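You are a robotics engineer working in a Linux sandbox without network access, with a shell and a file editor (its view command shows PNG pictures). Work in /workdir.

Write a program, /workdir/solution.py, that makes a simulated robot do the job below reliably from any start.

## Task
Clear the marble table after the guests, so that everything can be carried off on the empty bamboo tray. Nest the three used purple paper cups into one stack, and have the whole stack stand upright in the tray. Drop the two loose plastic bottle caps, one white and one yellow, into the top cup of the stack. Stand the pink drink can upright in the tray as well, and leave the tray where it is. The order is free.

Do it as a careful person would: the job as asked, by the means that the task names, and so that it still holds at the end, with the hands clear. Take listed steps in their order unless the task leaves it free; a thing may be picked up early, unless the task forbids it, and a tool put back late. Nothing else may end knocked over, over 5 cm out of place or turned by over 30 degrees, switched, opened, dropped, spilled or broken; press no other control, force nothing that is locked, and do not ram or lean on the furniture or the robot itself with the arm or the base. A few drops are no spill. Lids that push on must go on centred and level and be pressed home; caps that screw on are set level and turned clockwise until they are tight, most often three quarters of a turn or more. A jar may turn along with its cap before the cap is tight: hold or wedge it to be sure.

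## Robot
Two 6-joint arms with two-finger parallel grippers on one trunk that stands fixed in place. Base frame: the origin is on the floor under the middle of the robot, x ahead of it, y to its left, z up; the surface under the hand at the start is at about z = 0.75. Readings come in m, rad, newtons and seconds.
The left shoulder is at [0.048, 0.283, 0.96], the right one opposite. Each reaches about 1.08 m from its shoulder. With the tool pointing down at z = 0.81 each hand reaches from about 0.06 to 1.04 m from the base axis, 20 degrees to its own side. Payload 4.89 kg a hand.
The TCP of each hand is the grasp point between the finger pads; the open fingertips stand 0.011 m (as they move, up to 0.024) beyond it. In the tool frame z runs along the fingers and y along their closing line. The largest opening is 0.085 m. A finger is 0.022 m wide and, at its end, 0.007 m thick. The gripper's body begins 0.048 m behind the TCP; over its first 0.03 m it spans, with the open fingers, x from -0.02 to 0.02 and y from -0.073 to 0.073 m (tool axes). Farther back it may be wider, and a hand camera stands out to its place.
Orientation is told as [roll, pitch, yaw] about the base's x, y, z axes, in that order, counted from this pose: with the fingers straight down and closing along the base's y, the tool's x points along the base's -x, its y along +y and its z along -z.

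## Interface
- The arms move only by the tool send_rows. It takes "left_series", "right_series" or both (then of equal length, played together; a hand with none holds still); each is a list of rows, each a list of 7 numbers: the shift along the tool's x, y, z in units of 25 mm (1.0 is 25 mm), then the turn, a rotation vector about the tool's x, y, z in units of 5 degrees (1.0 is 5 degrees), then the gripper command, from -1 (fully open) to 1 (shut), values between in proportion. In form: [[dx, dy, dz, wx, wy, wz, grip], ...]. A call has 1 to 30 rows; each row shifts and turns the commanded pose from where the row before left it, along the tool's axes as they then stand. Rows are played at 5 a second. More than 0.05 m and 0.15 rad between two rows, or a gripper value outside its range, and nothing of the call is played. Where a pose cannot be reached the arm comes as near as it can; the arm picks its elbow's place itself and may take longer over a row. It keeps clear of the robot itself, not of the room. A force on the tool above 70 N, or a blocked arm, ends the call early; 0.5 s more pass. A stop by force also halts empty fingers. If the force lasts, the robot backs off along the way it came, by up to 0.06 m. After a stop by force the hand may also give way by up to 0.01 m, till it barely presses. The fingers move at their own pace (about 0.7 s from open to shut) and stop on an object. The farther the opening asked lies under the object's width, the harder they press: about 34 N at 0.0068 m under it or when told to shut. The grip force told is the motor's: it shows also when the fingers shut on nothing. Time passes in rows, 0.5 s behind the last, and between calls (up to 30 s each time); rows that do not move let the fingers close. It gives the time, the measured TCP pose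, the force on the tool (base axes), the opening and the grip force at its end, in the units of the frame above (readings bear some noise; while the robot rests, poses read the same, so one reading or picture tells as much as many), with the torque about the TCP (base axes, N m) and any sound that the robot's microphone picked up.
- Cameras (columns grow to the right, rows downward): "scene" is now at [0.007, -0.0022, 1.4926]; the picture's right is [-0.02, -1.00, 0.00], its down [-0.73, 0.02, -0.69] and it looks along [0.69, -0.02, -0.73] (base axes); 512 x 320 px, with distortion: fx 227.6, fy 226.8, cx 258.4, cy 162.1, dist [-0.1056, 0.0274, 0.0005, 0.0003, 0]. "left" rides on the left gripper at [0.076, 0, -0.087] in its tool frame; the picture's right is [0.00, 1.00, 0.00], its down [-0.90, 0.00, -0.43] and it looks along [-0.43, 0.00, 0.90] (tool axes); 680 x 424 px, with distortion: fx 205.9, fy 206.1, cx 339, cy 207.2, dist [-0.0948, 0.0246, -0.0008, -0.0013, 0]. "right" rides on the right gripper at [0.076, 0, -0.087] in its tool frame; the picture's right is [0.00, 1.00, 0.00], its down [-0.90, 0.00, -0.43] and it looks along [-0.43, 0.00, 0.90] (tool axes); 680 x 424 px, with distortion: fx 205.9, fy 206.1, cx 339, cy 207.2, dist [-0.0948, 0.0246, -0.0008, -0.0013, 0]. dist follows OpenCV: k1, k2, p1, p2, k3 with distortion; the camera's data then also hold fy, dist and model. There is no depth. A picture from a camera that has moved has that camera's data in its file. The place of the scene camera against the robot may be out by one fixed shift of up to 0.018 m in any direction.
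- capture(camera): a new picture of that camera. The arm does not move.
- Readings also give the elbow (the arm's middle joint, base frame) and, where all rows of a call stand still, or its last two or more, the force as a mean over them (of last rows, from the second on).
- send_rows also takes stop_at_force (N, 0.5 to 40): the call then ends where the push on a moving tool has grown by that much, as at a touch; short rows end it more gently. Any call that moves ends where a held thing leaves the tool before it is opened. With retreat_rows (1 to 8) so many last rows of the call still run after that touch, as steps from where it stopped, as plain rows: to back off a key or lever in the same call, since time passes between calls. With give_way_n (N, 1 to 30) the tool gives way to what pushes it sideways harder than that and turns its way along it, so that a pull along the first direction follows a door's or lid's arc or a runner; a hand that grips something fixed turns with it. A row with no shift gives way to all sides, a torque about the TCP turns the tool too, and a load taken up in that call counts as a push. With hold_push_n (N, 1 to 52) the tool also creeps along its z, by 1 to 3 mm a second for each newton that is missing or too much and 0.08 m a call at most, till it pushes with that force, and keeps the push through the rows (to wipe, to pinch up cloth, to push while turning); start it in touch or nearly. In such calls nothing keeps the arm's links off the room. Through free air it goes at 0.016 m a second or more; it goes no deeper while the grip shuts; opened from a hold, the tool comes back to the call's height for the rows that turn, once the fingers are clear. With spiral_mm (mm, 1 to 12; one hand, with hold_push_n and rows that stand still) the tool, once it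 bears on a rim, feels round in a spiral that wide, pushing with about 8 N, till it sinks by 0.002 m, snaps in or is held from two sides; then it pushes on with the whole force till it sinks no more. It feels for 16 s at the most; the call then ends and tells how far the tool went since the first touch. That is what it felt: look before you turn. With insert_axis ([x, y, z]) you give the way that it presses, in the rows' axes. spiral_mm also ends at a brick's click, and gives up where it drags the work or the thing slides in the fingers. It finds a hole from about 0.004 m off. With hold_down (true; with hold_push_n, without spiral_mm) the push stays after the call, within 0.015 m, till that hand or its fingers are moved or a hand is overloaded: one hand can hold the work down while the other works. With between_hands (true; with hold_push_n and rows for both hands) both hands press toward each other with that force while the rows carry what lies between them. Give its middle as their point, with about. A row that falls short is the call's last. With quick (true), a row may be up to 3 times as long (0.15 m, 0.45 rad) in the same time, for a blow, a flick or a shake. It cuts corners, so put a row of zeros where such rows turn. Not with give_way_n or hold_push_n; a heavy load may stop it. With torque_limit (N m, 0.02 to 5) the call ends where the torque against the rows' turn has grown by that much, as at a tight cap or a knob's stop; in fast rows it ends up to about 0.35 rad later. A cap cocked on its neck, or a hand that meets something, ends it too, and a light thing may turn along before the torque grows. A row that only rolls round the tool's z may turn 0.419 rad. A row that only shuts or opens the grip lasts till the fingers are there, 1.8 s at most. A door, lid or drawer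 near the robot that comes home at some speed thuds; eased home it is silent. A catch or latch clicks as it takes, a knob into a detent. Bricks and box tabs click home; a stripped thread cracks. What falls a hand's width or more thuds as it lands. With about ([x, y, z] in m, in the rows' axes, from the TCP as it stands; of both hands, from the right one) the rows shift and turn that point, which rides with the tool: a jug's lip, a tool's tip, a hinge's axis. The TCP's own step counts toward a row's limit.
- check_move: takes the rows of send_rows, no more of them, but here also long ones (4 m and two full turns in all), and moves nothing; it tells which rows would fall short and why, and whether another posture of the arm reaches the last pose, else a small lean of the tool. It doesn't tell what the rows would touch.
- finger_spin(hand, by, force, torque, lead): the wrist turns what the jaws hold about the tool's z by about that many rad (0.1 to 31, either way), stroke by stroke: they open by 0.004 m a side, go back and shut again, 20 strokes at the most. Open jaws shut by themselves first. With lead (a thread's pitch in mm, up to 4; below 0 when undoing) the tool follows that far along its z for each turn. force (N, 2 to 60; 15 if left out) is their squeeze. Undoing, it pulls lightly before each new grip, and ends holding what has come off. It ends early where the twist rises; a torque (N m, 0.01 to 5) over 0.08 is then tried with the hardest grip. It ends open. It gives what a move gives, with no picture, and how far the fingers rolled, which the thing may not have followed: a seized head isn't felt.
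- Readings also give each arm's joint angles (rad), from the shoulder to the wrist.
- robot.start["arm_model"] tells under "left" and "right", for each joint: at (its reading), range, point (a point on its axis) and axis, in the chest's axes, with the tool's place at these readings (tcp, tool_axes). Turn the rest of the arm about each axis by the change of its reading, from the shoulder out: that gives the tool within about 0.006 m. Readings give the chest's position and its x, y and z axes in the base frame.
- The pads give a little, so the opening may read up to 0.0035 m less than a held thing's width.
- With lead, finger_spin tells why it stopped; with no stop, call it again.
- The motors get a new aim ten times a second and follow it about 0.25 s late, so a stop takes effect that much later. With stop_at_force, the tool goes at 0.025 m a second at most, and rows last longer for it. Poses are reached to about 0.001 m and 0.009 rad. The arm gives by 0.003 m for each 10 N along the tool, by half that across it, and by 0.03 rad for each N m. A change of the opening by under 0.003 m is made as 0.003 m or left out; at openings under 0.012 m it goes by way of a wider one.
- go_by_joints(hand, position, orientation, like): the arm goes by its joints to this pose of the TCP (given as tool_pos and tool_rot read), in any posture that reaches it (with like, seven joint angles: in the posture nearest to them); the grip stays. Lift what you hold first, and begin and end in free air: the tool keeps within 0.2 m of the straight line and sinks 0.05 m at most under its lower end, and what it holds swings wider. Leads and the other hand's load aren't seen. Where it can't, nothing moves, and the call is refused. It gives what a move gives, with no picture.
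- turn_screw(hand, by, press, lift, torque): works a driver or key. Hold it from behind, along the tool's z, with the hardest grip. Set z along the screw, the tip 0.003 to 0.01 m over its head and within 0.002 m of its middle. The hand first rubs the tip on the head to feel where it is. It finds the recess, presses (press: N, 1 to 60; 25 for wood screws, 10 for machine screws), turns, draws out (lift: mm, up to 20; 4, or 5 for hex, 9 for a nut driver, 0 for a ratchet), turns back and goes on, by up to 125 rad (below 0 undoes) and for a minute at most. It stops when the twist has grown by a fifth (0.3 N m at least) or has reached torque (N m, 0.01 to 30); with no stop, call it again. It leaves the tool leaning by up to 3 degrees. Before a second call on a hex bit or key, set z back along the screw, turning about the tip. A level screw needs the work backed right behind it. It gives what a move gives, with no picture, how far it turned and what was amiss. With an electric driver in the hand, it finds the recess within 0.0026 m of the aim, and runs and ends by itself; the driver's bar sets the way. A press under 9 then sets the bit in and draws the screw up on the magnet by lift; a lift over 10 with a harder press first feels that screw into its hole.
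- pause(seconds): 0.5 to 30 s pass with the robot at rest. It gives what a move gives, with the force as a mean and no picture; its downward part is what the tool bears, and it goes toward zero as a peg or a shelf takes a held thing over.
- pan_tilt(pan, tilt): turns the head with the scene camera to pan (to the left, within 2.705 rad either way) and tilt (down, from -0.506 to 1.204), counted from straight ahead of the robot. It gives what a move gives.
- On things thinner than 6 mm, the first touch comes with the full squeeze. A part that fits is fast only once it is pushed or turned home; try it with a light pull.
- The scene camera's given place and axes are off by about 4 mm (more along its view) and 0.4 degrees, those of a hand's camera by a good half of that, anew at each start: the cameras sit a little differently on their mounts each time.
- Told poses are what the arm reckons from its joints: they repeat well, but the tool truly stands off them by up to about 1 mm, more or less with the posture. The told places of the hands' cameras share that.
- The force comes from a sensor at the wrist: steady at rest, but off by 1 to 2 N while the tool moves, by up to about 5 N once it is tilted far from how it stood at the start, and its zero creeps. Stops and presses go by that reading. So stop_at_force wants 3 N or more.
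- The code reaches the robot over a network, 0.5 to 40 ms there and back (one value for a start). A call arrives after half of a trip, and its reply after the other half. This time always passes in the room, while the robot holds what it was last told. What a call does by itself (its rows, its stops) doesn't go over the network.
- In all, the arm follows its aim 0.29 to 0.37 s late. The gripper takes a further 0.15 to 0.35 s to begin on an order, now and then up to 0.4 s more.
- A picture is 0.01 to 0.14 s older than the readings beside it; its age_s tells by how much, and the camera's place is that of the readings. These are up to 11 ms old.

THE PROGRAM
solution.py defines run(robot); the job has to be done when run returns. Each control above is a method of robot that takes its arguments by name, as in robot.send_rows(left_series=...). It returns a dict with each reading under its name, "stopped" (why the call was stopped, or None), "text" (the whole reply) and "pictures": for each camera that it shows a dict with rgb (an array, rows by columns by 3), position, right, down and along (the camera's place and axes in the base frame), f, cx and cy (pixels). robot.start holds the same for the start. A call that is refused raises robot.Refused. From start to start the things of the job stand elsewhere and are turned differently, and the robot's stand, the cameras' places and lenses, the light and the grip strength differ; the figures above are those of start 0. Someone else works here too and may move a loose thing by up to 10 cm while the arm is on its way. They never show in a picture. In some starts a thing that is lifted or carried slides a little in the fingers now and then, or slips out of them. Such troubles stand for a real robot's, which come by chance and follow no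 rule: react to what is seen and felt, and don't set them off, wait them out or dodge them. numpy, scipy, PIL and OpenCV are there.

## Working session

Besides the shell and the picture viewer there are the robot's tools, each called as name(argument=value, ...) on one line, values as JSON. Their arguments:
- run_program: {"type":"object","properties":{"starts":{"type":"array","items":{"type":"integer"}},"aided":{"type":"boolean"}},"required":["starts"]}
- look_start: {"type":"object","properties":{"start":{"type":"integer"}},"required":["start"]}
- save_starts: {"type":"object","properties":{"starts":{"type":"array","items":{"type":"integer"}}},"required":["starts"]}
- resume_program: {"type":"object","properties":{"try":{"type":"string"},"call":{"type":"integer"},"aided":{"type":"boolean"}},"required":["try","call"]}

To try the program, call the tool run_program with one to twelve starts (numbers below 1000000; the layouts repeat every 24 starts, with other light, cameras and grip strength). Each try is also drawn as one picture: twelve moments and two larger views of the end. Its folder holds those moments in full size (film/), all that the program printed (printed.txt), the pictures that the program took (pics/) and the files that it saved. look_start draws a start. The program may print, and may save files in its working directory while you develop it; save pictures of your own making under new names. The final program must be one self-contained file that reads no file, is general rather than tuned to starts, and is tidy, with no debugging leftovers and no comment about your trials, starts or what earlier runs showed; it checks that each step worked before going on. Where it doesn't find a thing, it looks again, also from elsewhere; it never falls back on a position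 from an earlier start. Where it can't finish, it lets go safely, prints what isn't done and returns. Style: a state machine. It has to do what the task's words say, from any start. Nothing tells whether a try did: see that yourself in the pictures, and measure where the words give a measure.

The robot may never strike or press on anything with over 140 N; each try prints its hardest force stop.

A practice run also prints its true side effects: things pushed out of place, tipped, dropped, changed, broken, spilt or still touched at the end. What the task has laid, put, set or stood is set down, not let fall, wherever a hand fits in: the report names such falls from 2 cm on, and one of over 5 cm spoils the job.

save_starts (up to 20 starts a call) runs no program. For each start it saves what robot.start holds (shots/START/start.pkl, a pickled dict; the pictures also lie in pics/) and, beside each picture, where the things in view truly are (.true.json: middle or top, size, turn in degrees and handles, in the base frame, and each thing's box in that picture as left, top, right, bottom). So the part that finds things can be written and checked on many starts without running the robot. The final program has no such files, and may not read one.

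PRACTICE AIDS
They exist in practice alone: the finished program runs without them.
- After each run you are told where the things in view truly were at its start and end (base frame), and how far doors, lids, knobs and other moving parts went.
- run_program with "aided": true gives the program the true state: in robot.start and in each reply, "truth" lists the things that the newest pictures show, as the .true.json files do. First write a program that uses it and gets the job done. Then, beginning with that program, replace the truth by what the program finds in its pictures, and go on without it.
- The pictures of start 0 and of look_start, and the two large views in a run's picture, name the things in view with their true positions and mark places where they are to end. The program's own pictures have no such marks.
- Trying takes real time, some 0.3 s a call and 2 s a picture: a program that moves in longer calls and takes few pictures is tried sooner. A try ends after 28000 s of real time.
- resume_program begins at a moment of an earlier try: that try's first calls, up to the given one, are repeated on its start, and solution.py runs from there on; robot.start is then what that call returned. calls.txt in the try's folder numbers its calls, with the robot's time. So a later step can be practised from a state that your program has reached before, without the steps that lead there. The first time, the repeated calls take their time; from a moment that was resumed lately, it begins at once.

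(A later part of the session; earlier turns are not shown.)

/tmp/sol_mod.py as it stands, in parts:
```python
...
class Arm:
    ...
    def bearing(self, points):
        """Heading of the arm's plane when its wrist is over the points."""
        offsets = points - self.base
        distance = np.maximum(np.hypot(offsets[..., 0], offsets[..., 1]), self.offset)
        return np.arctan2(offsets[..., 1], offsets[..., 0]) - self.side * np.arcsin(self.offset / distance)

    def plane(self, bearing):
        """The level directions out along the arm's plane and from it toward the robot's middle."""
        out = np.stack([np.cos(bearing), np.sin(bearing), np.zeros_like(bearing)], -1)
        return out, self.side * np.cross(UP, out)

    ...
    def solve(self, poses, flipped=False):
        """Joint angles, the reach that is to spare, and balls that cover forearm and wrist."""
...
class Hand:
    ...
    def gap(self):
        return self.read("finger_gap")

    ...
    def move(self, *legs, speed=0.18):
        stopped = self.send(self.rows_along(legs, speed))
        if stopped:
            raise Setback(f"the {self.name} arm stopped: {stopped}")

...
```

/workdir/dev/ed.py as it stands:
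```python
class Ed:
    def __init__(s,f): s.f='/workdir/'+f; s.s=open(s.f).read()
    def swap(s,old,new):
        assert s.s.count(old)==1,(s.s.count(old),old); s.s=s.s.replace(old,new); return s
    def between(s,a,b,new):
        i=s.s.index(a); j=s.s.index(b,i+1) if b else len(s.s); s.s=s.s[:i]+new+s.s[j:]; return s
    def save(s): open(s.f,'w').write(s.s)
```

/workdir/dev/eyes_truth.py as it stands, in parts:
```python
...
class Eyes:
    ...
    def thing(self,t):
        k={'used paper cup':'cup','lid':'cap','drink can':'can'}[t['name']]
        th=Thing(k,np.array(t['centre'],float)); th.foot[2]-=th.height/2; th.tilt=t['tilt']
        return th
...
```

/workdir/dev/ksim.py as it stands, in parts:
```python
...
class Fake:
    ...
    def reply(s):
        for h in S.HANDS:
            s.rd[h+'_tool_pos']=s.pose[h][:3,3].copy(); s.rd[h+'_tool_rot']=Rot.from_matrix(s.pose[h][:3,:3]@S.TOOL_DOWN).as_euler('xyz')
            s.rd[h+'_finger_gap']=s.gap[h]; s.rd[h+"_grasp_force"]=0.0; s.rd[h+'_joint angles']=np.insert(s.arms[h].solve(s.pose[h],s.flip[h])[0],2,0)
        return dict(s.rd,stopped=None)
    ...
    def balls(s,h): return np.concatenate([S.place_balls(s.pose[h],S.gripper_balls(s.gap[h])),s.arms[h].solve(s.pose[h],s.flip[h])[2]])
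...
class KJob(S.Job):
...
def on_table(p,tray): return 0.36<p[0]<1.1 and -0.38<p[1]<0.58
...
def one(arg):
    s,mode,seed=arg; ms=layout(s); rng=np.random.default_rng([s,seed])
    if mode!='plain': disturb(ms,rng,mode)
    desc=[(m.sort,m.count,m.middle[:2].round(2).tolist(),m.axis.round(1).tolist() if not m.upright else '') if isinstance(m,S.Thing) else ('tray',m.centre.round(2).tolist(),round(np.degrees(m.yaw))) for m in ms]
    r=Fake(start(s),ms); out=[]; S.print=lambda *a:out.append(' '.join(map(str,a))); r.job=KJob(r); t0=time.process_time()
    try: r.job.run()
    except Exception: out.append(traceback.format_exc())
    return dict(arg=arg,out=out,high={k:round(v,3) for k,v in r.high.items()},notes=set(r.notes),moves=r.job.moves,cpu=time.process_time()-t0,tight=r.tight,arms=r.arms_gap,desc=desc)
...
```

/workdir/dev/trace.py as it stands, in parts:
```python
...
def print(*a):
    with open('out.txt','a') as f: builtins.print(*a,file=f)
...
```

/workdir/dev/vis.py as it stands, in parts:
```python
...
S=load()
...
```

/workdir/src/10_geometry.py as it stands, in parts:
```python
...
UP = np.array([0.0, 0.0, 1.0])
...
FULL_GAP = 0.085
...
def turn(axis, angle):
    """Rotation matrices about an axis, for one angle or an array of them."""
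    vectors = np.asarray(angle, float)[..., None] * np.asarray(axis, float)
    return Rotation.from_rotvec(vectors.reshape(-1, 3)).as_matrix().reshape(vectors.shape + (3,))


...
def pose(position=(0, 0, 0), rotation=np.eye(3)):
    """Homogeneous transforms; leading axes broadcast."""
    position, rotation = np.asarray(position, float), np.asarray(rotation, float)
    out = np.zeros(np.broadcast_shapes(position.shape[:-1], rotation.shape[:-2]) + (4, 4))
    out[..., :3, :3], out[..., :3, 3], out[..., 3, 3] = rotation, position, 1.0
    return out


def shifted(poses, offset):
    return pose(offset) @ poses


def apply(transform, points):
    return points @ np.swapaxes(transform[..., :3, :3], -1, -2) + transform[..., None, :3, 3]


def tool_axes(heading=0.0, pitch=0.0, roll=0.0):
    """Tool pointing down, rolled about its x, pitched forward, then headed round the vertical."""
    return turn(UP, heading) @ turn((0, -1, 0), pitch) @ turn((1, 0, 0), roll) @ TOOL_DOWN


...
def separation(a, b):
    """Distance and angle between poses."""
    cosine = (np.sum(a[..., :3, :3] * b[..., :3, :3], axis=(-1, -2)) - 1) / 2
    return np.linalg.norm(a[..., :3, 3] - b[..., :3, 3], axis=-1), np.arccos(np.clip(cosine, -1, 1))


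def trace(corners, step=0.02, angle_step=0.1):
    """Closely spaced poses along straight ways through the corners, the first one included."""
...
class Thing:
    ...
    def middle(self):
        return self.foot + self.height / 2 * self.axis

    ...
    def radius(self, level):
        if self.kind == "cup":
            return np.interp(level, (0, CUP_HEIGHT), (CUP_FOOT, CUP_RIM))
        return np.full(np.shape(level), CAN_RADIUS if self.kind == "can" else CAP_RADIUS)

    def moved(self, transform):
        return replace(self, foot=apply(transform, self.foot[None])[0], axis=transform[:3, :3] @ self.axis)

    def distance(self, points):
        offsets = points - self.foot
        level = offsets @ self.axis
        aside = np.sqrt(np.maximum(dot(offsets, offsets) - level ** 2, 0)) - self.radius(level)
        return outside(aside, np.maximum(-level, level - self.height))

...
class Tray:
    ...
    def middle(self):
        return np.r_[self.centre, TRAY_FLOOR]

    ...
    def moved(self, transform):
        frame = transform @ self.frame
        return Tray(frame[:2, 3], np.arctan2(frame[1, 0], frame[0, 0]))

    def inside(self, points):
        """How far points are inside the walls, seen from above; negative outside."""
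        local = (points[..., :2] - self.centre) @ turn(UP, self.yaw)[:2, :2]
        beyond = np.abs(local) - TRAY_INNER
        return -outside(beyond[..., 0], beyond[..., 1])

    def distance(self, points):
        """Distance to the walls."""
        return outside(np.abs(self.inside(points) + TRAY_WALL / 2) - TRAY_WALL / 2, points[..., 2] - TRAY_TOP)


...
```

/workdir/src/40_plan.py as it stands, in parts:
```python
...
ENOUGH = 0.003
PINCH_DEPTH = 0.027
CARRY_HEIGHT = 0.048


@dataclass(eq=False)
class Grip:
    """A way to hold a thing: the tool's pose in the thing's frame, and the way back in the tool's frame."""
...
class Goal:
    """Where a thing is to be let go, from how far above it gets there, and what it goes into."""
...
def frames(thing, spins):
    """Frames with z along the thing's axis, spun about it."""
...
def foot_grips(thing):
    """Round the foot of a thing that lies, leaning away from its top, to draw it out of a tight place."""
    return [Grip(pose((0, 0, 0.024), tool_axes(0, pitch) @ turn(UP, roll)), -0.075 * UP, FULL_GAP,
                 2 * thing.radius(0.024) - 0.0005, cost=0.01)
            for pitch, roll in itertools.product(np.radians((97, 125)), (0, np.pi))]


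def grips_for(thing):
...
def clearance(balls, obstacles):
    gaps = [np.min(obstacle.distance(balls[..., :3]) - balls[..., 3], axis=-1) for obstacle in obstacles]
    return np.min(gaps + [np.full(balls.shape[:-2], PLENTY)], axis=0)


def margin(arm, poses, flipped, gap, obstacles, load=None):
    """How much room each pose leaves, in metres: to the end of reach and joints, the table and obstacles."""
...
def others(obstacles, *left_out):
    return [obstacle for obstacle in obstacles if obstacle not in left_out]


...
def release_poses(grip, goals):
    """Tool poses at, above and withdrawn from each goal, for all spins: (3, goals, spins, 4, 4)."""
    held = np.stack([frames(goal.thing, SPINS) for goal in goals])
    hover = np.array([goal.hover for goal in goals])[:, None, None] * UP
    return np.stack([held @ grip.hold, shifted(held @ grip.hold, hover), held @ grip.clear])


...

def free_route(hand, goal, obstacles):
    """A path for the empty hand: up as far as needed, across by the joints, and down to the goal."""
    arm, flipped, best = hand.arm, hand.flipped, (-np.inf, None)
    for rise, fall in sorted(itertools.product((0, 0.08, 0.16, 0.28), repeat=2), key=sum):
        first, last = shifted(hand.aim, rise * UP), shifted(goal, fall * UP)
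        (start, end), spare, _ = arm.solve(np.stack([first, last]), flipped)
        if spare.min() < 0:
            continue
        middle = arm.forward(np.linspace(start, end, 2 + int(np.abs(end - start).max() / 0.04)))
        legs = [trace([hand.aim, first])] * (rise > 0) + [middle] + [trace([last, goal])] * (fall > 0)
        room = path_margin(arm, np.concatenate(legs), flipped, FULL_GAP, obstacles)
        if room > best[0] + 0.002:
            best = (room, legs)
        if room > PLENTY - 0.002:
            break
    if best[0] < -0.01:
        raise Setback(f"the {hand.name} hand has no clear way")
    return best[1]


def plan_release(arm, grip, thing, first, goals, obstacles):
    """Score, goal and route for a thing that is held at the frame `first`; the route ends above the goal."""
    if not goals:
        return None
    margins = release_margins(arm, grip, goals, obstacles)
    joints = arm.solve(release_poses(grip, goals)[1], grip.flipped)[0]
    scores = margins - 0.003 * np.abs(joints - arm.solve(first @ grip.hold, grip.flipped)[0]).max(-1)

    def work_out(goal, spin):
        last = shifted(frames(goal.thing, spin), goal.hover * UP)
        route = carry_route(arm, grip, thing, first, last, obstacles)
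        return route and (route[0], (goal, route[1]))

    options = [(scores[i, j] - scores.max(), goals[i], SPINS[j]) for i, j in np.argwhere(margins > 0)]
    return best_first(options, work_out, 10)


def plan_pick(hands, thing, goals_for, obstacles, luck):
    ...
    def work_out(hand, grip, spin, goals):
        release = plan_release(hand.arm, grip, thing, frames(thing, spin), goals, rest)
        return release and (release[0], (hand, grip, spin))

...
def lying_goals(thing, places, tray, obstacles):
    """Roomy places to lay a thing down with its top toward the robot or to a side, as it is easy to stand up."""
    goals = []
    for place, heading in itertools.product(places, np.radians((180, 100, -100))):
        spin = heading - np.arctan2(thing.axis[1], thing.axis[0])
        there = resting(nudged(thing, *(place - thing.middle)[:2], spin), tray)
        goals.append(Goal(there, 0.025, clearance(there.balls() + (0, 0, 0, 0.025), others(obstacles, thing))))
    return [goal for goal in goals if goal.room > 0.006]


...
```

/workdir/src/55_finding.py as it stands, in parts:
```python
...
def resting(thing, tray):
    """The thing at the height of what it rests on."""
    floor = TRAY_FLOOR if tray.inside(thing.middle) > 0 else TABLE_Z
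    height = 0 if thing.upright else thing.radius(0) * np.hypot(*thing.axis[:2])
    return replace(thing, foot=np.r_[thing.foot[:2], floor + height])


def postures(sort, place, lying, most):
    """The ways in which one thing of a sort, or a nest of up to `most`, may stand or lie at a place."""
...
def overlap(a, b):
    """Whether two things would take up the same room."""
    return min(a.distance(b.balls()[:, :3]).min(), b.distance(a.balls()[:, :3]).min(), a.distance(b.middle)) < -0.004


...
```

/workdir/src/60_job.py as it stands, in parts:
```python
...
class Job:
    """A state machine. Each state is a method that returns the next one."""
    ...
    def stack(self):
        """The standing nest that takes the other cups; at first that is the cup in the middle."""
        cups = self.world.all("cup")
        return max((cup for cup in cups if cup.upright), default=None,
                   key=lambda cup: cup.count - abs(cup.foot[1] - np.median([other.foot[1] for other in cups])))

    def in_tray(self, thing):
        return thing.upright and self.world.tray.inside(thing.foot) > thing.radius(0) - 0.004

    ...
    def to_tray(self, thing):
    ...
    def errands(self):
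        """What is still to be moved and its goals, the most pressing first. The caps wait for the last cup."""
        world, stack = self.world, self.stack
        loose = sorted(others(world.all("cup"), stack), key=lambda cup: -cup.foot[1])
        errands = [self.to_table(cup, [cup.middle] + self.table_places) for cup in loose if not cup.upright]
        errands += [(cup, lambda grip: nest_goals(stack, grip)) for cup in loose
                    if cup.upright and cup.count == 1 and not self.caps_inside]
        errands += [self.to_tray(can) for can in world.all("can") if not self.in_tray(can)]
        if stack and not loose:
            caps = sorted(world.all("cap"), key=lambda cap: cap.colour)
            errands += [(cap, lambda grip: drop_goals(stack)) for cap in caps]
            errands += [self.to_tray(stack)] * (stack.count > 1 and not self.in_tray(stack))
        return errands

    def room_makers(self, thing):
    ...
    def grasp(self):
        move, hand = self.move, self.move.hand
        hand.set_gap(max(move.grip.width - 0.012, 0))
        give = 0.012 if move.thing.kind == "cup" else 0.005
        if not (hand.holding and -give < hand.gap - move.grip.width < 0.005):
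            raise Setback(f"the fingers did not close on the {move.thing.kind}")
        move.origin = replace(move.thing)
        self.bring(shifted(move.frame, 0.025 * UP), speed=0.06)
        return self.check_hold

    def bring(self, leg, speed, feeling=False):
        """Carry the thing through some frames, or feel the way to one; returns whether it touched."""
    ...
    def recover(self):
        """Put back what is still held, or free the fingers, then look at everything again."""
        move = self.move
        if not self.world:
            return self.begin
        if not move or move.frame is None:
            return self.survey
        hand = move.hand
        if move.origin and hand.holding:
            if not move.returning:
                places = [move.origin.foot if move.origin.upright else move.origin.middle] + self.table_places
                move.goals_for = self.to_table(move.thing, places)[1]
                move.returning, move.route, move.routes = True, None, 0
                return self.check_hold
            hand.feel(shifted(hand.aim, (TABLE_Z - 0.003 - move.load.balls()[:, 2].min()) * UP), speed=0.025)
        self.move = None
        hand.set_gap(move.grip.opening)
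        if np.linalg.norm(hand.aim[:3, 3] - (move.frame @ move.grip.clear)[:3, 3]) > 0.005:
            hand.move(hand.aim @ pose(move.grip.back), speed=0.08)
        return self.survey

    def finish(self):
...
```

```bash
cd /workdir && cp dev/final_v1.py solution.py && cat dev/ksim.py
```

```text
import os; os.environ['OMP_NUM_THREADS']=os.environ['OPENBLAS_NUM_THREADS']='1'
from vis import *
import copy,time,collections,traceback
from multiprocessing import Pool
Rot=S.Rotation
class Fake:
    class Refused(Exception): pass
    def __init__(s,st,models):
        s.start={k:v for k,v in st.items() if k!='pictures'}; s.rd=dict(s.start)
        s.things=[m for m in models if isinstance(m,S.Thing)]; s.tray=[m for m in models if isinstance(m,S.Tray)][0]
        s.arms={h:S.Arm(h,st) for h in S.HANDS}; s.held={}; s.flip={h:False for h in S.HANDS}
        s.pose={h:S.pose(st[h+'_tool_pos'],Rot.from_euler('xyz',st[h+'_tool_rot']).as_matrix()@S.TOOL_DOWN) for h in S.HANDS}
        s.gap={h:0.085 for h in S.HANDS}; s.notes=[]; s.caps=set(); s.high=collections.defaultdict(float); s.rows=0; s.job=None; s.tight=1; s.arms_gap=1
    def reply(s):
        for h in S.HANDS:
            s.rd[h+'_tool_pos']=s.pose[h][:3,3].copy(); s.rd[h+'_tool_rot']=Rot.from_matrix(s.pose[h][:3,:3]@S.TOOL_DOWN).as_euler('xyz')
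            s.rd[h+'_finger_gap']=s.gap[h]; s.rd[h+"_grasp_force"]=0.0; s.rd[h+'_joint angles']=np.insert(s.arms[h].solve(s.pose[h],s.flip[h])[0],2,0)
        return dict(s.rd,stopped=None)
    def pan_tilt(s,**k): return s.reply()
    def balls(s,h): return np.concatenate([S.place_balls(s.pose[h],S.gripper_balls(s.gap[h])),s.arms[h].solve(s.pose[h],s.flip[h])[2]])
    def go_by_joints(s,hand,position,orientation,like):
        s.pose[hand]=S.pose(position,Rot.from_euler('xyz',orientation).as_matrix()@S.TOOL_DOWN); s.flip[hand]=like[5]<0; return s.reply()
    def send_rows(s,left_series=None,right_series=None,**k):
        h='left' if left_series else 'right'
        for r in left_series or right_series:
            r=np.array(r); s.rows+=1
            assert np.linalg.norm(r[:3])*0.025<=0.05 and np.radians(np.linalg.norm(r[3:6])*5)<=0.15,r
            s.pose[h]=s.pose[h]@S.pose(r[:3]*0.025,Rot.from_rotvec(r[3:6]*5,degrees=True).as_matrix()); want=(1-r[6])/2*0.085
            j,spare,_=s.arms[h].solve(s.pose[h],s.flip[h])
            if spare<0 or (j<s.arms[h].limits[:,0]).any() or (j>s.arms[h].limits[:,1]).any(): s.notes.append('unreachable')
            a,b=s.balls('left'),s.balls('right'); s.arms_gap=min(s.arms_gap,(np.linalg.norm(a[:,None,:3]-b[None,:,:3],axis=-1)-a[:,None,3]-b[None,:,3]).min())
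            m=s.job.move
            if h in s.held:
                th,rel=s.held[h]; n=rel.moved(s.pose[h]); th.foot,th.axis=n.foot,n.axis
                if th.kind=='can' or th.count>1: s.high[th.kind]=max(s.high[th.kind],th.foot[2]-0.75)
                if want>s.gap[h]: s.release(th); del s.held[h]; s.gap[h]=want
            elif m and m.hand.name==h and m.frame is not None and want<m.grip.width-0.003:
                th=min(s.things,key=lambda t:np.linalg.norm(t.middle-m.thing.middle)); s.held[h]=th,th.moved(np.linalg.inv(s.pose[h])); s.gap[h]=m.grip.width
            else: s.gap[h]=want
            obs=[t for t in s.things if not(m and (np.linalg.norm(t.middle-m.thing.middle)<0.01 or (m.goal and np.linalg.norm((t.foot-m.goal.thing.foot)[:2])<0.01))) and t is not s.held.get(h,(0,))[0]]
            s.tight=min(s.tight,S.clearance(s.balls(h),obs+[s.tray]))
        return s.reply()
    def release(s,th):
        for o in s.things:
            if o is not th and o.kind=='cup' and o.upright and np.linalg.norm((o.foot-th.foot)[:2])<0.02:
                s.things.remove(th)
                if th.kind=='cup': o.extra+=0.0155*th.count
                else: s.caps.add(th.colour)
                return
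        th.axis=th.axis if th.lying else S.UP.copy(); th.foot=S.resting(th,s.tray).foot
class KJob(S.Job):
    def take_stock(s,views,slack=0):
        s.world=S.World([replace(t) for t in s.robot.things],copy.copy(s.robot.tray)); s.caps_inside=set(s.robot.caps); s.missing=[]
S.Eyes.look=lambda s,n:1
S.Eyes.calibrate=lambda *a:None
S.track=lambda m,*a:copy.copy(m)
S.settle_held=lambda t,*a,**k:(t,0.9)
S.top_cap=lambda *a:None
LAY=[(start(s),) for s in range(1)]
def layout(s): return truth_models(truth(s))
def on_table(p,tray): return 0.36<p[0]<1.1 and -0.38<p[1]<0.58
def disturb(ms,rng,mode):
    things=[m for m in ms if isinstance(m,S.Thing)]; tray=[m for m in ms if isinstance(m,S.Tray)][0]
    cups=sorted([t for t in things if t.kind=='cup'],key=lambda c:c.foot[1]); cups=[cups[1],cups[2],cups[0]]
    if mode=='near':
        th=cups[1]
        if rng.random()<0.5: cups[0].extra=0.0155; ms.remove(cups[1]); th=cups[2]
        for _ in range(2000):
            a=rng.uniform(0,6.283); p=cups[0].foot+rng.uniform(0.05,0.17)*np.array([np.cos(a),np.sin(a),0])
            new=S.resting(S.postures('cup',p,True,1)[rng.integers(24)],tray)
            if S.clearance(new.balls(),S.others(ms,th))>-0.001 and S.clearance(new.balls(),[cups[0]])<0.012 and tray.inside(new.middle)<0: ms[ms.index(th)]=new; return
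    if mode in('stack2','stack3'):
        n=int(mode[-1]); cups[0].extra=0.0155*(n-1)
        for c in cups[1:n]: ms.remove(c); things.remove(c)
    th={'cup':lambda:rng.choice(cups),'can':lambda:[t for t in things if t.kind=='can'][0],'stack2':lambda:cups[0],'stack3':lambda:cups[0],'move':lambda:rng.choice(things)}[mode]()
    for _ in range(200):
        a=rng.uniform(0,6.283); p=th.foot+rng.uniform(0.03,0.1 if mode=='move' else 0.15)*np.array([np.cos(a),np.sin(a),0])
        new=replace(th,foot=p) if mode=='move' else S.resting([m for m in S.postures(th.sort,p,True,th.count) if m.count==th.count][rng.integers(24)],tray)
        if on_table(p,tray) and S.clearance(new.balls(),S.others(ms,th))>0.012 and tray.inside(new.middle)<0: ms[ms.index(th)]=new; return
def one(arg):
    s,mode,seed=arg; ms=layout(s); rng=np.random.default_rng([s,seed])
    if mode!='plain': disturb(ms,rng,mode)
    desc=[(m.sort,m.count,m.middle[:2].round(2).tolist(),m.axis.round(1).tolist() if not m.upright else '') if isinstance(m,S.Thing) else ('tray',m.centre.round(2).tolist(),round(np.degrees(m.yaw))) for m in ms]
    r=Fake(start(s),ms); out=[]; S.print=lambda *a:out.append(' '.join(map(str,a))); r.job=KJob(r); t0=time.process_time()
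    try: r.job.run()
    except Exception: out.append(traceback.format_exc())
    return dict(arg=arg,out=out,high={k:round(v,3) for k,v in r.high.items()},notes=set(r.notes),moves=r.job.moves,cpu=time.process_time()-t0,tight=r.tight,arms=r.arms_gap,desc=desc)
if __name__=='__main__':
    args=[(s,m,k) for m in sys.argv[1].split(',') for k in range(int(sys.argv[2])) for s in (map(int,sys.argv[3].split(',')) if len(sys.argv)>3 else range(24))]
    with Pool(2) as p: R=p.map(one,args,1)
    for r in R:
        hi={k:v for k,v in r['high'].items() if v>(0.06 if r['arg'][1] in('plain','move','cup') else 0.12)}
        if r['out']!=['Done.'] or hi or r['notes'] or r['tight']<0.002 or r['arms']<0.05: print(r['arg'],r['out'][-3:],hi,r['notes'] or '','tight %.3f arms %.2f'%(r['tight'],r['arms']), r['desc'] if r['out'][-1]!='Done.' and os.environ.get('V') else '')
    print(len(R),'done',sum(r['out'][-1]=='Done.' for r in R),'cpu %.1f'%np.mean([r['cpu'] for r in R]))
```

```bash
cd /workdir && python - <<'EOF'
import sys
sys.path.insert(0,'dev')
from ed import Ed
e=Ed('dev/ksim.py')
e.swap("s.job=None; s.tight=1; s.arms_gap=1\n","s.job=None; s.tight=1; s.arms_gap=1; s.slips=0; s.rng=None; s.spare=1; s.log=[]\n")
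e.swap("            a,b=s.balls('left')","            s.spare=min(s.spare,spare)\n            a,b=s.balls('left')")
e.swap("""                if want>s.gap[h]: s.release(th)""","""                if s.slips and r[:3].any() and s.rng.random()<0.025 and s.drop(th):
                    s.slips-=1; del s.held[h]; s.gap[h]=want; return dict(s.reply(),stopped='left the tool')
                if want>s.gap[h]: s.release(th)""")
e.swap("    def release(s,th):","""    def drop(s,th):
        rng=s.rng; rest=[t for t in s.things if t is not th]+[s.tray]; high=th.foot[2]-0.75; stands=th.kind=='cap' or (th.upright and high<0.06 and rng.random()<0.8)
        for k in range(300):
            a=rng.uniform(0,6.283); p=(th.foot if stands else th.middle)+rng.uniform(0,0.001*k+(0 if stands else 0.06))*np.array([np.cos(a),np.sin(a),0])
            new=S.resting(replace(th,foot=p,axis=S.UP.copy()) if stands else [m for m in S.postures(th.sort,p,True,th.count) if m.count==th.count][rng.integers(24)],s.tray)
            if S.clearance(new.balls(),rest)>-0.001 and on_table(new.middle,s.tray) and not any(S.overlap(new,o) for o in rest[:-1]):
                s.log.append((th.sort,th.count,round(high,2),new.middle[:2].round(2).tolist(),'' if stands else new.axis.round(1).tolist(),bool(s.tray.inside(new.middle)>0))); th.foot,th.axis=new.foot,new.axis; s.dropped=th; return True
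    def release(s,th):""")
e.swap("and t is not s.held.get(h,(0,))[0]]","and t is not s.held.get(h,(0,))[0] and t is not getattr(s,'dropped',0)]")
e.swap("    if mode!='plain': disturb","    if mode not in('plain','slip'): disturb")
e.swap("r.job=KJob(r); t0","r.job=KJob(r); r.rng=rng; r.slips=3*(mode=='slip'); t0")
e.swap("arms=r.arms_gap,desc=desc)","arms=r.arms_gap,desc=desc,spare=r.spare,log=r.log)")
e.swap("        if r['out']!=['Done.'] or hi","""        if r['arg'][1]=='slip':
            odd=collections.Counter(o[:70] for o in r['out'] if 'left the tool' not in o and o!='Done.')
            if odd or r['notes'] or r['tight']<0 or r['spare']<0.001: print(r['arg'],dict(odd),r['notes'] or '','tight %.3f spare %.4f'%(r['tight'],r['spare']),r['log'] if r['out'][-1]!='Done.' else '')
        elif r['out']!=['Done.'] or hi""")
e.save()
EOF
timeout 570 python dev/ksim.py slip 4 2>&1 | cut -c1-420 | tail -40
```

```text
(16, 'slip', 0) {'Setback: the left hand has no clear way': 16, 'Not done: the cups are not in one stack; the white cap is not in the t': 1} {'unreachable'} tight 0.030 spare -0.0287 [('cup', 1, np.float64(0.03), [0.66, 0.2], [0.7, 0.7, 0.1], False), ('cup', 1, np.float64(0.11), [0.65, 0.2], [0.3, -1.0, 0.1], False)]
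(19, 'slip', 1) {'Setback: the left hand has no clear way': 16, 'Not done: the cups are not in one stack; the white cap is not in the t': 1} {'unreachable'} tight 0.030 spare -0.0000 [('cup', 1, np.float64(0.03), [0.77, 0.26], '', False), ('cup', 1, np.float64(0.18), [0.82, 0.01], [0.7, 0.7, 0.1], False)]
(20, 'slip', 2) {'Setback: there is no way to set the cup down': 4}  tight 0.004 spare 0.0190 
96 done 94 cpu 5.6
```

```bash
cd /workdir && python - <<'EOF'
import sys
sys.path.insert(0,'dev')
from ed import Ed
e=Ed('src/40_plan.py')
e.swap('''def free_route(hand, goal, obstacles):
''','''def raised(arm, tool, rise, flipped):
    """A tool pose lifted, and drawn in toward the shoulder where the arm is too short for that."""
    lifted = shifted(tool, rise * UP)
    short = np.clip(0.02 - arm.solve(lifted, flipped)[1], 0, rise)
    return shifted(lifted, -1.4 * short * arm.plane(arm.bearing(tool[:3, 3]))[0])


def way_back(hand, back, obstacles):
    """The pose farthest along a shift in the tool's axes that reach and room allow."""
    path = trace([hand.aim, hand.aim @ pose(back)], step=0.005)
    margins = margin(hand.arm, path, hand.flipped, hand.opening, obstacles)
    return path[np.cumprod(margins > min(margins[0], ENOUGH) - 0.002).sum() - 1]


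def free_route(hand, goal, obstacles):
''')
e.swap('''        first, last = shifted(hand.aim, rise * UP), shifted(goal, fall * UP)
        (start, end), spare, _ = arm.solve(np.stack([first, last]), flipped)
        if spare.min() < 0:
            continue
''','''        first, last = raised(arm, hand.aim, rise, flipped), raised(arm, goal, fall, flipped)
        start, end = arm.solve(np.stack([first, last]), flipped)[0]
''')
e.save()
e=Ed('src/60_job.py')
e.swap('''            hand.move(hand.aim @ pose(move.grip.back), speed=0.08)
        return self.survey
''','''            hand.move(way_back(hand, move.grip.back, others(self.obstacles, move.thing)), speed=0.08)
        return self.survey
''')
e.save()
EOF
cat dev/lib.py | head -30; timeout 570 python dev/ksim.py slip 6 2>&1 | cut -c1-420 | tail -40
```

```text
import glob,pickle,json,sys,os
def load(pattern='src/*.py'):
    src=''.join(open(f).read() for f in sorted(glob.glob('/workdir/'+pattern)))
    open('/tmp/sol_mod.py','w').write(src); sys.path.insert(0,'/tmp')
    import sol_mod; return sol_mod
def start(s): return pickle.load(open(f'/workdir/shots/{s}/start.pkl','rb'))
def truth(s):
    T={}
    for c in ['scene','left','right']:
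        for t in json.load(open(f'/workdir/shots/{s}/pics/000_{c}.true.json'))['things']:
            T[(t['name'],tuple(t.get('centre',t.get('top'))))]=t
    return list(T.values())
import numpy as np, cv2
def run_pics(d):
    """yield (path, picture dict, log entry)"""
    log=json.load(open(d+'/log.json'))
    fs=[f for f in sorted(glob.glob(d+'/pics/*.png'),key=lambda f:int(os.path.basename(f).split('_')[0])) if not os.path.basename(f).startswith('000')]
    i=0
    for e in log:
        while i<len(fs):
            f=fs[i]; i+=1
            j=json.load(open(f[:-4]+'.json'))
            if f.endswith(e['cam']+'.png') and np.allclose(j['position'],e['pos'],atol=2e-4):
                yield f,j,e; break
def picture(f,j=None):
    j=dict(j or json.load(open(f[:-4]+'.json'))); j['rgb']=cv2.imread(f)[:,:,::-1].copy()
    for k in ('position','right','down','along','dist'): j[k]=np.array(j[k],float)
    return j
def proj(p,X):
    q=(X-p['position'])@np.array([p['right'],p['down'],p['along']]).T
(20, 'slip', 2) {'Setback: there is no way to set the cup down': 4}  tight 0.004 spare 0.0190 
(7, 'slip', 4) {'Setback: there is no way to set the cup down': 2}  tight 0.008 spare 0.0408 
(14, 'slip', 5) {'Setback: there is no way to set the cup down': 4}  tight 0.015 spare 0.0241 
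144 done 144 cpu 5.9
```

```bash
cd /workdir && cat > dev/ktrace.py <<'EOF'
from ksim import *
import builtins
def d(t): return (t.sort,t.count,t.middle.round(3).tolist(),t.axis.round(2).tolist())
def wrap(name):
    f=getattr(S.Job,name)
    def g(self):
        try: n=f(self)
        except S.Setback as e: builtins.print('  ',name,'SETBACK',str(e)[:60],d(self.move.load) if self.move and self.move.frame is not None else ''); raise
        m=self.move
        if name=='choose' and m: builtins.print('choose',d(m.thing),m.hand.name,'spin',round(np.degrees(m.spin)),'cost %.3f'%m.grip.cost,'w',round(m.grip.width,3))
        if name=='lay_route': builtins.print('   route to',d(m.goal.thing),len(m.route),'returning' if m.returning else '')
        return n
    g.__name__=name; setattr(S.Job,name,g)
for n in 'choose approach grasp lay_route carry lower survey recover'.split(): wrap(n)
for a in sys.argv[1:]:
    s,m,k=a.split(','); r=one((int(s),m,int(k))); builtins.print(r['out'][-1],r['log'])
EOF
cd dev && python ktrace.py 7,slip,4 | cut -c1-170 | head -24; python ktrace.py 14,slip,5 | cut -c1-170 | grep -B3 -A3 "no way" | head -30
```

```text
choose ('cup', 1, [0.724, 0.023, 0.828], [0.0, 0.0, 1.0]) left spin 345 cost 0.000 w 0.005
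   route to ('cup', 1, [0.673, -0.124, 0.857], [0.0, 0.0, 1.0]) 4 
   lower SETBACK the left arm stopped: left the tool ('cup', 1, [0.673, -0.124, 0.862], [0.0, -0.0, 1.0])
choose ('cup', 1, [0.751, -0.104, 0.788], [0.0, 0.99, 0.11]) right spin 0 cost 0.021 w 0.005
   route to ('cup', 1, [0.595, 0.012, 0.828], [0.0, 0.0, 1.0]) 4 
choose ('cup', 1, [0.595, 0.012, 0.828], [0.0, 0.0, 1.0]) left spin 345 cost 0.000 w 0.005
   route to ('cup', 1, [0.673, -0.124, 0.857], [0.0, 0.0, 1.0]) 4 
   carry SETBACK the left arm stopped: left the tool ('cup', 1, [0.621, -0.034, 1.017], [-0.0, 0.0, 1.0])
choose ('cup', 1, [0.682, 0.013, 0.788], [0.7, 0.7, 0.11]) left spin 0 cost 0.000 w 0.071
   lay_route SETBACK there is no way to set the cup down ('cup', 1, [0.682, 0.013, 0.813], [0.7, 0.7, 0.11])
   lay_route SETBACK there is no way to set the cup down ('cup', 1, [0.682, 0.013, 0.813], [0.7, 0.7, 0.11])
choose ('cup', 1, [0.682, 0.013, 0.788], [0.7, 0.7, 0.11]) left spin 0 cost 0.021 w 0.005
   route to ('cup', 1, [0.682, 0.013, 0.828], [0.0, 0.0, 1.0]) 4 
choose ('cup', 1, [0.682, 0.013, 0.828], [0.0, 0.0, 1.0]) left spin 345 cost 0.000 w 0.005
   route to ('cup', 1, [0.673, -0.124, 0.857], [0.0, 0.0, 1.0]) 4 
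   carry SETBACK the left arm stopped: left the tool ('cup', 1, [0.681, 0.001, 0.876], [0.0, 0.0, 1.0])
choose ('cup', 1, [0.681, 0.001, 0.828], [0.0, 0.0, 1.0]) left spin 345 cost 0.000 w 0.005
   route to ('cup', 1, [0.673, -0.124, 0.857], [0.0, 0.0, 1.0]) 4 
choose ('cup', 1, [0.67, -0.33, 0.828], [0.0, 0.0, 1.0]) right spin 0 cost 0.000 w 0.005
   route to ('cup', 1, [0.673, -0.124, 0.872], [0.0, 0.0, 1.0]) 4 
choose ('can', 1, [0.611, 0.205, 0.808], [0.0, 0.0, 1.0]) left spin 0 cost 0.000 w 0.066
   route to ('can', 1, [0.853, 0.26, 0.814], [0.0, 0.0, 1.0]) 3 
choose ('white', 1, [0.54, -0.338, 0.758], [0.0, 0.0, 1.0]) right spin 0 cost 0.000 w 0.041
   route to ('cap', 1, [0.673, -0.124, 0.951], [-0.0, -0.0, 1.0]) 4 
choose ('cup', 1, [0.765, 0.287, 0.788], [0.5, 0.86, 0.11]) left spin 0 cost 0.000 w 0.071
   grasp SETBACK the left arm stopped: left the tool ('cup', 1, [0.765, 0.287, 0.813], [0.5, 0.86, 0.11])
choose ('cup', 1, [0.784, 0.308, 0.788], [0.7, 0.7, 0.11]) left spin 0 cost 0.004 w 0.073
   lay_route SETBACK there is no way to set the cup down ('cup', 1, [0.784, 0.308, 0.813], [0.7, 0.7, 0.11])
   lay_route SETBACK there is no way to set the cup down ('cup', 1, [0.784, 0.308, 0.813], [0.7, 0.7, 0.11])
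choose ('cup', 1, [0.784, 0.308, 0.788], [0.7, 0.7, 0.11]) left spin 0 cost 0.004 w 0.073
   lay_route SETBACK there is no way to set the cup down ('cup', 1, [0.784, 0.308, 0.813], [0.7, 0.7, 0.11])
   lay_route SETBACK there is no way to set the cup down ('cup', 1, [0.784, 0.308, 0.813], [0.7, 0.7, 0.11])
choose ('cup', 1, [0.574, -0.265, 0.828], [0.0, 0.0, 1.0]) left spin 285 cost 0.000 w 0.005
   route to ('cup', 1, [0.725, -0.138, 0.857], [0.0, 0.0, 1.0]) 4 
choose ('cup', 1, [0.784, 0.308, 0.788], [0.7, 0.7, 0.11]) left spin 0 cost 0.000 w 0.071
```

```bash
cd /workdir && python - <<'EOF'
import sys
sys.path.insert(0,'dev')
from ed import Ed
e=Ed('src/40_plan.py')
e.swap("CARRY_HEIGHT = 0.048\n","CARRY_HEIGHT = 0.048\nFIRST_LIFT = pose(0.025 * UP)\n")
e.swap("plan_release(hand.arm, grip, thing, frames(thing, spin), goals, rest)","plan_release(hand.arm, grip, thing.moved(FIRST_LIFT), FIRST_LIFT @ frames(thing, spin), goals, rest)")
e.save()
e=Ed('src/60_job.py')
e.swap("self.bring(shifted(move.frame, 0.025 * UP), speed=0.06)","self.bring(FIRST_LIFT @ move.frame, speed=0.06)")
e.save()
EOF
awk 'length > 120 {print FILENAME": "FNR": "length}' src/*.py
(python dev/ksim.py plain,move,cup,can,stack2,stack3 1; python dev/ksim.py near 4; python dev/ksim.py slip 14) > /tmp/k_all.txt 2>&1; cut -c1-330 /tmp/k_all.txt
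```

```text
Still running in the background as job /tmp/bash_jobs.1000/be63a780a536 (pid 7870).
```

```bash
cat /tmp/bash_jobs.1000/be63a780a536/stdout; cut -c1-330 /tmp/k_all.txt
```

```text
(11, 'stack2', 0) ['Not done: the cups are not in one stack; the white cap is not in the top cup; the yellow cap is not in the top cup; a cup does not stand in the tray; a cup does not stand in the tray'] {}  tight 0.006 arms 0.33 
144 done 143 cpu 5.0
(2, 'near', 0) ['Done.'] {}  tight -0.002 arms 0.09 
(21, 'near', 1) ['Done.'] {}  tight 0.002 arms 0.19 
(16, 'near', 2) ['Done.'] {}  tight 0.000 arms 0.27 
(1, 'near', 3) ['Done.'] {'cup': np.float64(0.148)}  tight 0.012 arms 0.25 
96 done 96 cpu 4.9
```

```bash
cd /workdir; tail -n +8 /tmp/k_all.txt | cut -c1-400; cd dev; python ktrace.py 11,stack2,0 | cut -c1-200 | tail
```

```text
(20, 'slip', 2) {'Setback: there is no way to set the cup down': 4}  tight 0.004 spare 0.0190 
(7, 'slip', 4) {'Setback: there is no way to set the cup down': 2}  tight 0.008 spare 0.0408 
(14, 'slip', 5) {'Setback: there is no way to set the cup down': 4}  tight 0.015 spare 0.0241 
(14, 'slip', 6) {}  tight -0.006 spare 0.0071 
(19, 'slip', 9) {}  tight -0.005 spare 0.0107 
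(1, 'slip', 10) {'Not done: a cup does not stand in the tray; a can does not stand in th': 1}  tight 0.015 spare 0.0111 [('can', 1, np.float64(0.02), [0.86, 0.23], [-0.5, -0.9, 0.0], True), ('can', 1, np.float64(0.04), [0.89, 0.22], [1.0, -0.3, 0.0], True), ('cup', 3, np.float64(0.02), [0.61, 0.04], '', False)]
(3, 'slip', 11) {'Not done: a can does not stand in the tray': 1}  tight 0.011 spare 0.0267 [('can', 1, np.float64(0.03), [0.51, 0.23], [1.0, -0.3, 0.0], False), ('can', 1, np.float64(0.11), [0.89, 0.09], [0.7, 0.7, 0.0], True), ('yellow', 1, np.float64(0.05), [0.52, 0.07], '', False)]
(21, 'slip', 12) {'Setback: there is no way to set the cup down': 2}  tight 0.016 spare 0.0171 
336 done 334 cpu 6.2
   route to ('cup', 2, [0.719, -0.171, 0.789], [-0.99, 0.0, 0.11]) 2 
choose ('cup', 2, [0.719, -0.171, 0.789], [-0.99, 0.0, 0.11]) right spin 0 cost 0.000 w 0.071
   route to ('cup', 2, [0.719, -0.171, 0.789], [-0.99, 0.0, 0.11]) 2 
choose ('cup', 2, [0.719, -0.171, 0.789], [-0.99, 0.0, 0.11]) right spin 0 cost 0.000 w 0.071
   route to ('cup', 2, [0.719, -0.171, 0.789], [-0.99, 0.0, 0.11]) 2 
choose ('cup', 2, [0.719, -0.171, 0.789], [-0.99, 0.0, 0.11]) right spin 0 cost 0.000 w 0.071
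   route to ('cup', 2, [0.719, -0.171, 0.789], [-0.99, 0.0, 0.11]) 2 
choose ('cup', 2, [0.719, -0.171, 0.789], [-0.99, 0.0, 0.11]) right spin 0 cost 0.000 w 0.071
   route to ('cup', 2, [0.719, -0.171, 0.789], [-0.99, 0.0, 0.11]) 2 
Not done: the cups are not in one stack; the white cap is not in the top cup; the yellow cap is not in the top cup; a cup does not stand in the tray; a cup does not stand in the tray []
```

```bash
cd /workdir/dev && cat > kdbg.py <<'EOF'
from ksim import *
import builtins
P=builtins.print
pr=S.plan_release; calls=[]
def spy(arm,grip,thing,first,goals,obs):
    r=pr(arm,grip,thing,first,goals,obs); calls.append((arm,grip,replace(thing),first.copy(),goals,list(obs),r)); return r
S.plan_release=spy
lr=S.Job.lay_route
class Stop(BaseException): pass
def lay_route(self):
    try: return lr(self)
    except S.Setback:
        b=calls[-1]; a=[c for c in calls[:-1] if c[1] is b[1] and c[0] is b[0] and c[6] and np.allclose(c[3],b[3],atol=1e-3)][-1]
        P('frame diff',np.abs(a[3]-b[3]).max(),'goals',len(a[4]),len(b[4]),'obs',len(a[5]),len(b[5]))
        legs=a[6][1][1]; P('planned turn deg',np.degrees(S.separation(legs[0][0],legs[-1][-1])[1]))
        raise Stop
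S.Job.lay_route=lay_route
for arg in ((7,'slip',4),(14,'slip',5),(21,'slip',12)):
    try: one(arg)
    except Stop: pass
EOF
python kdbg.py; for a in 1,slip,10 3,slip,11; do python ktrace.py $a | cut -c1-150 | grep -v "cup', 1" | tail -14 | head -13; echo; done; python ktrace.py 11,stack2,0 | cut -c1-150 | head -12
```

```text
frame diff 1.6653345369377348e-15 goals 6 6 obs 6 6
planned turn deg 180.0
frame diff 2.3314683517128287e-15 goals 5 5 obs 6 6
planned turn deg 180.0
frame diff 9.992007221626409e-16 goals 4 4 obs 6 6
planned turn deg 179.99999914622634
   route to ('cup', 3, [0.608, 0.041, 0.843], [0.0, 0.0, 1.0]) 4 
choose ('cup', 3, [0.608, 0.041, 0.843], [0.0, 0.0, 1.0]) right spin 30 cost 0.000 w 0.071
   route to ('cup', 3, [0.828, 0.144, 0.849], [0.0, 0.0, 1.0]) 3 
choose ('cup', 3, [0.828, 0.144, 0.849], [0.0, 0.0, 1.0]) right spin 60 cost 0.000 w 0.071
   route to ('cup', 3, [0.608, 0.041, 0.843], [0.0, 0.0, 1.0]) 4 
choose ('cup', 3, [0.608, 0.041, 0.843], [0.0, 0.0, 1.0]) right spin 30 cost 0.000 w 0.071
   route to ('cup', 3, [0.828, 0.144, 0.849], [0.0, 0.0, 1.0]) 3 
choose ('cup', 3, [0.828, 0.144, 0.849], [0.0, 0.0, 1.0]) right spin 60 cost 0.000 w 0.071
   route to ('cup', 3, [0.608, 0.041, 0.843], [0.0, 0.0, 1.0]) 4 
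choose ('cup', 3, [0.608, 0.041, 0.843], [0.0, 0.0, 1.0]) right spin 30 cost 0.000 w 0.071
   route to ('cup', 3, [0.828, 0.144, 0.849], [0.0, 0.0, 1.0]) 3 
choose ('cup', 3, [0.828, 0.144, 0.849], [0.0, 0.0, 1.0]) right spin 60 cost 0.000 w 0.071
   route to ('cup', 3, [0.608, 0.041, 0.843], [0.0, 0.0, 1.0]) 4 

   route to ('cup', 3, [0.944, 0.018, 0.849], [0.0, 0.0, 1.0]) 4 
choose ('cup', 3, [0.944, 0.018, 0.849], [0.0, 0.0, 1.0]) right spin 60 cost 0.004 w 0.073
   route to ('cup', 3, [0.584, -0.196, 0.843], [0.0, 0.0, 1.0]) 5 
choose ('cup', 3, [0.584, -0.196, 0.843], [0.0, 0.0, 1.0]) right spin 0 cost 0.004 w 0.073
   route to ('cup', 3, [0.944, 0.018, 0.849], [0.0, 0.0, 1.0]) 4 
choose ('cup', 3, [0.944, 0.018, 0.849], [0.0, 0.0, 1.0]) right spin 60 cost 0.004 w 0.073
   route to ('cup', 3, [0.584, -0.196, 0.843], [0.0, 0.0, 1.0]) 5 
choose ('cup', 3, [0.584, -0.196, 0.843], [0.0, 0.0, 1.0]) right spin 0 cost 0.004 w 0.073
   route to ('cup', 3, [0.944, 0.018, 0.849], [0.0, 0.0, 1.0]) 4 
choose ('cup', 3, [0.944, 0.018, 0.849], [0.0, 0.0, 1.0]) right spin 60 cost 0.004 w 0.073
   route to ('cup', 3, [0.584, -0.196, 0.843], [0.0, 0.0, 1.0]) 5 
choose ('cup', 3, [0.584, -0.196, 0.843], [0.0, 0.0, 1.0]) right spin 0 cost 0.004 w 0.073
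   route to ('cup', 3, [0.944, 0.018, 0.849], [0.0, 0.0, 1.0]) 4 

choose ('can', 1, [0.775, 0.332, 0.808], [0.0, 0.0, 1.0]) left spin 0 cost 0.000 w 0.066
   route to ('can', 1, [0.981, 0.229, 0.814], [0.0, 0.0, 1.0]) 3 
choose ('cup', 2, [0.797, -0.089, 0.789], [-0.86, -0.5, 0.11]) right spin 0 cost 0.000 w 0.071
   route to ('cup', 2, [0.719, -0.171, 0.789], [-0.99, 0.0, 0.11]) 3 
choose ('cup', 2, [0.719, -0.171, 0.789], [-0.99, -0.0, 0.11]) right spin 0 cost 0.000 w 0.071
   route to ('cup', 2, [0.719, -0.171, 0.789], [-0.99, 0.0, 0.11]) 2 
choose ('cup', 2, [0.719, -0.171, 0.789], [-0.99, 0.0, 0.11]) right spin 0 cost 0.000 w 0.071
   route to ('cup', 2, [0.719, -0.171, 0.789], [-0.99, 0.0, 0.11]) 2 
choose ('cup', 2, [0.719, -0.171, 0.789], [-0.99, 0.0, 0.11]) right spin 0 cost 0.000 w 0.071
   route to ('cup', 2, [0.719, -0.171, 0.789], [-0.99, 0.0, 0.11]) 2 
choose ('cup', 2, [0.719, -0.171, 0.789], [-0.99, 0.0, 0.11]) right spin 0 cost 0.000 w 0.071
   route to ('cup', 2, [0.719, -0.171, 0.789], [-0.99, 0.0, 0.11]) 2 
```

```bash
cd /workdir && python - <<'EOF'
import sys
sys.path.insert(0,'dev')
from ed import Ed
e=Ed('src/40_plan.py')
e.swap('''    joints = arm.solve(release_poses(grip, goals)[1], grip.flipped)[0]
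''','''    above = release_poses(grip, goals)[1]
    margins[separation(above, first @ grip.hold)[1] > MOST_TURN] = -1.0
    joints = arm.solve(above, grip.flipped)[0]
''')
e.swap("PINCH_DEPTH = 0.027\n","MOST_TURN = np.radians(176)\nPINCH_DEPTH = 0.027\n")
e.swap('''        goals.append(Goal(there, 0.025, clearance(there.balls() + (0, 0, 0, 0.025), others(obstacles, thing))))
    return [goal for goal in goals if goal.room > 0.006]
''','''        goals.append(Goal(there, 0.025, clearance(there.balls() + (0, 0, 0, 0.025), others(obstacles, thing))))
    return [goal for goal in goals if goal.room > 0.006 and np.linalg.norm(goal.thing.top - thing.top) > 0.05]
''')
e.save()
e=Ed('src/60_job.py')
e.swap('''        """What is still to be moved and its goals, the most pressing first. The caps wait for the last cup."""
''','''        """What can be moved next and its goals. The caps wait for the last cup, the stack for all the rest."""
''')
e.swap('''            errands += [self.to_tray(stack)] * (stack.count > 1 and not self.in_tray(stack))
        return errands
''','''            if not errands and stack.count > 1 and not self.in_tray(stack):
                errands.append(self.to_tray(stack))
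        return errands
''')
e.save()
e=Ed('dev/ksim.py')
e.swap("            s.tight=min(s.tight,S.clearance(s.balls(h),obs+[s.tray]))\n","""            c=S.clearance(s.balls(h),obs+[s.tray]); s.tight=min(s.tight,c)
            if c<-0.001 and os.environ.get('T'): print('TIGHT %.3f'%c,[f.name for f in traceback.extract_stack()][-7:-2],[(getattr(o,'sort','tray'),int(np.argmin(o.distance(s.balls(h)[:,:3])-s.balls(h)[:,3]))) for o in obs+[s.tray] if S.clearance(s.balls(h),[o])<0])
""")
e.save()
EOF
cd dev; for a in 1,slip,10 3,slip,11 11,stack2,0 7,slip,4 14,slip,5; do python ktrace.py $a | cut -c1-150 > /tmp/o.txt; echo $a moves $(grep -c choose /tmp/o.txt) noway $(grep -c "no way" /tmp/o.txt) $(tail -1 /tmp/o.txt | cut -c1-60); done; for a in 14,slip,6 19,slip,9; do T=1 python ktrace.py $a | grep -B2 TIGHT | cut -c1-170 | head -9; done
```

```text
1,slip,10 moves 10 noway 0 Done. [('can', 1, np.float64(0.02), [0.86, 0.23], [-0.5, -0.
3,slip,11 moves 7 noway 0 Not done: a cup does not stand in the tray; a can does not s
11,stack2,0 moves 9 noway 0 Done. []
7,slip,4 moves 13 noway 0 Done. [('cup', 1, np.float64(0.03), [0.75, -0.1], [0.0, 1.0,
14,slip,5 moves 11 noway 0 Done. [('cup', 1, np.float64(0.05), [0.76, 0.29], [0.5, 0.9,
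choose ('can', 1, [0.987, 0.044, 0.789], [-0.26, -0.97, 0.0]) right spin 0 cost 0.004 w 0.066
   route to ('can', 1, [0.996, -0.019, 0.814], [0.0, 0.0, 1.0]) 5 
TIGHT -0.001 ['run', 'g', 'lower', 'bring', 'feel'] [('cup', 26)]
TIGHT -0.003 ['run', 'g', 'lower', 'bring', 'feel'] [('cup', 26)]
TIGHT -0.004 ['run', 'g', 'lower', 'bring', 'feel'] [('cup', 26)]
TIGHT -0.006 ['run', 'g', 'lower', 'bring', 'feel'] [('cup', 26)]
TIGHT -0.006 ['<module>', 'one', 'run', 'let_go', 'set_gap'] [('cup', 26)]
TIGHT -0.005 ['<module>', 'one', 'run', 'let_go', 'move'] [('cup', 26)]
TIGHT -0.001 ['<module>', 'one', 'run', 'let_go', 'move'] [('cup', 26)]
choose ('can', 1, [0.711, 0.037, 0.808], [0.0, 0.0, 1.0]) left spin 300 cost 0.000 w 0.066
   route to ('can', 1, [1.053, 0.029, 0.814], [0.0, 0.0, 1.0]) 3 
TIGHT -0.003 ['run', 'g', 'lower', 'bring', 'feel'] [('cup', 26)]
TIGHT -0.005 ['run', 'g', 'lower', 'bring', 'feel'] [('cup', 26)]
TIGHT -0.005 ['<module>', 'one', 'run', 'let_go', 'set_gap'] [('cup', 26)]
TIGHT -0.002 ['<module>', 'one', 'run', 'let_go', 'move'] [('cup', 26)]
```

```bash
cd /workdir && python - <<'EOF'
import sys
sys.path.insert(0,'dev')
from ed import Ed
e=Ed('dev/ksim.py')
e.swap("    if mode in('stack2','stack3'):\n","""    if mode=='cantray':
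        cups[0].extra=0.031; [ms.remove(c) for c in cups[1:]]; th=[t for t in things if t.kind=='can'][0]
        for _ in range(2000):
            p=S.apply(tray.frame,np.array([[rng.uniform(-.1,.1),rng.uniform(-.06,.06),0.75]]))[0]
            new=S.resting(S.postures('can',p,True,1)[rng.integers(24)],tray)
            if S.clearance(new.balls(),[tray])>-0.001 and tray.inside(new.middle)>0: ms[ms.index(th)]=new; return
    if mode in('stack2','stack3'):
""")
e.save()
EOF
timeout 280 python dev/ksim.py cantray 2 | cut -c1-110 | grep -v "Done.'\]" | tail -12
python - <<'EOF'
import sys
sys.path.insert(0,'/workdir/dev')
from ed import Ed
e=Ed('src/40_plan.py')
e.between('def foot_grips(thing):','def grips_for(thing):','''def foot_grips(thing):
    """Round the foot of a thing that lies, leaning away from its top, to draw it out of a tight place.

    The shallower ones keep the open fingertips above the tray's wall.
    """
    grips = []
    for pitch, roll, short in itertools.product(np.radians((97, 125)), (0, np.pi), (0, 0.008)):
        hold = pose((0, 0, 0.024), tool_axes(0, pitch) @ turn(UP, roll)) @ pose(-short * UP)
        grips.append(Grip(hold, -0.075 * UP, FULL_GAP, 2 * thing.radius(0.024) - 0.0005, cost=0.01 + 2 * short))
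    return grips


''')
e.save()
EOF
echo ---; timeout 280 python dev/ksim.py cantray 2 | cut -c1-110 | grep -v "Done.'\]" | tail -12
```

```text
---
```

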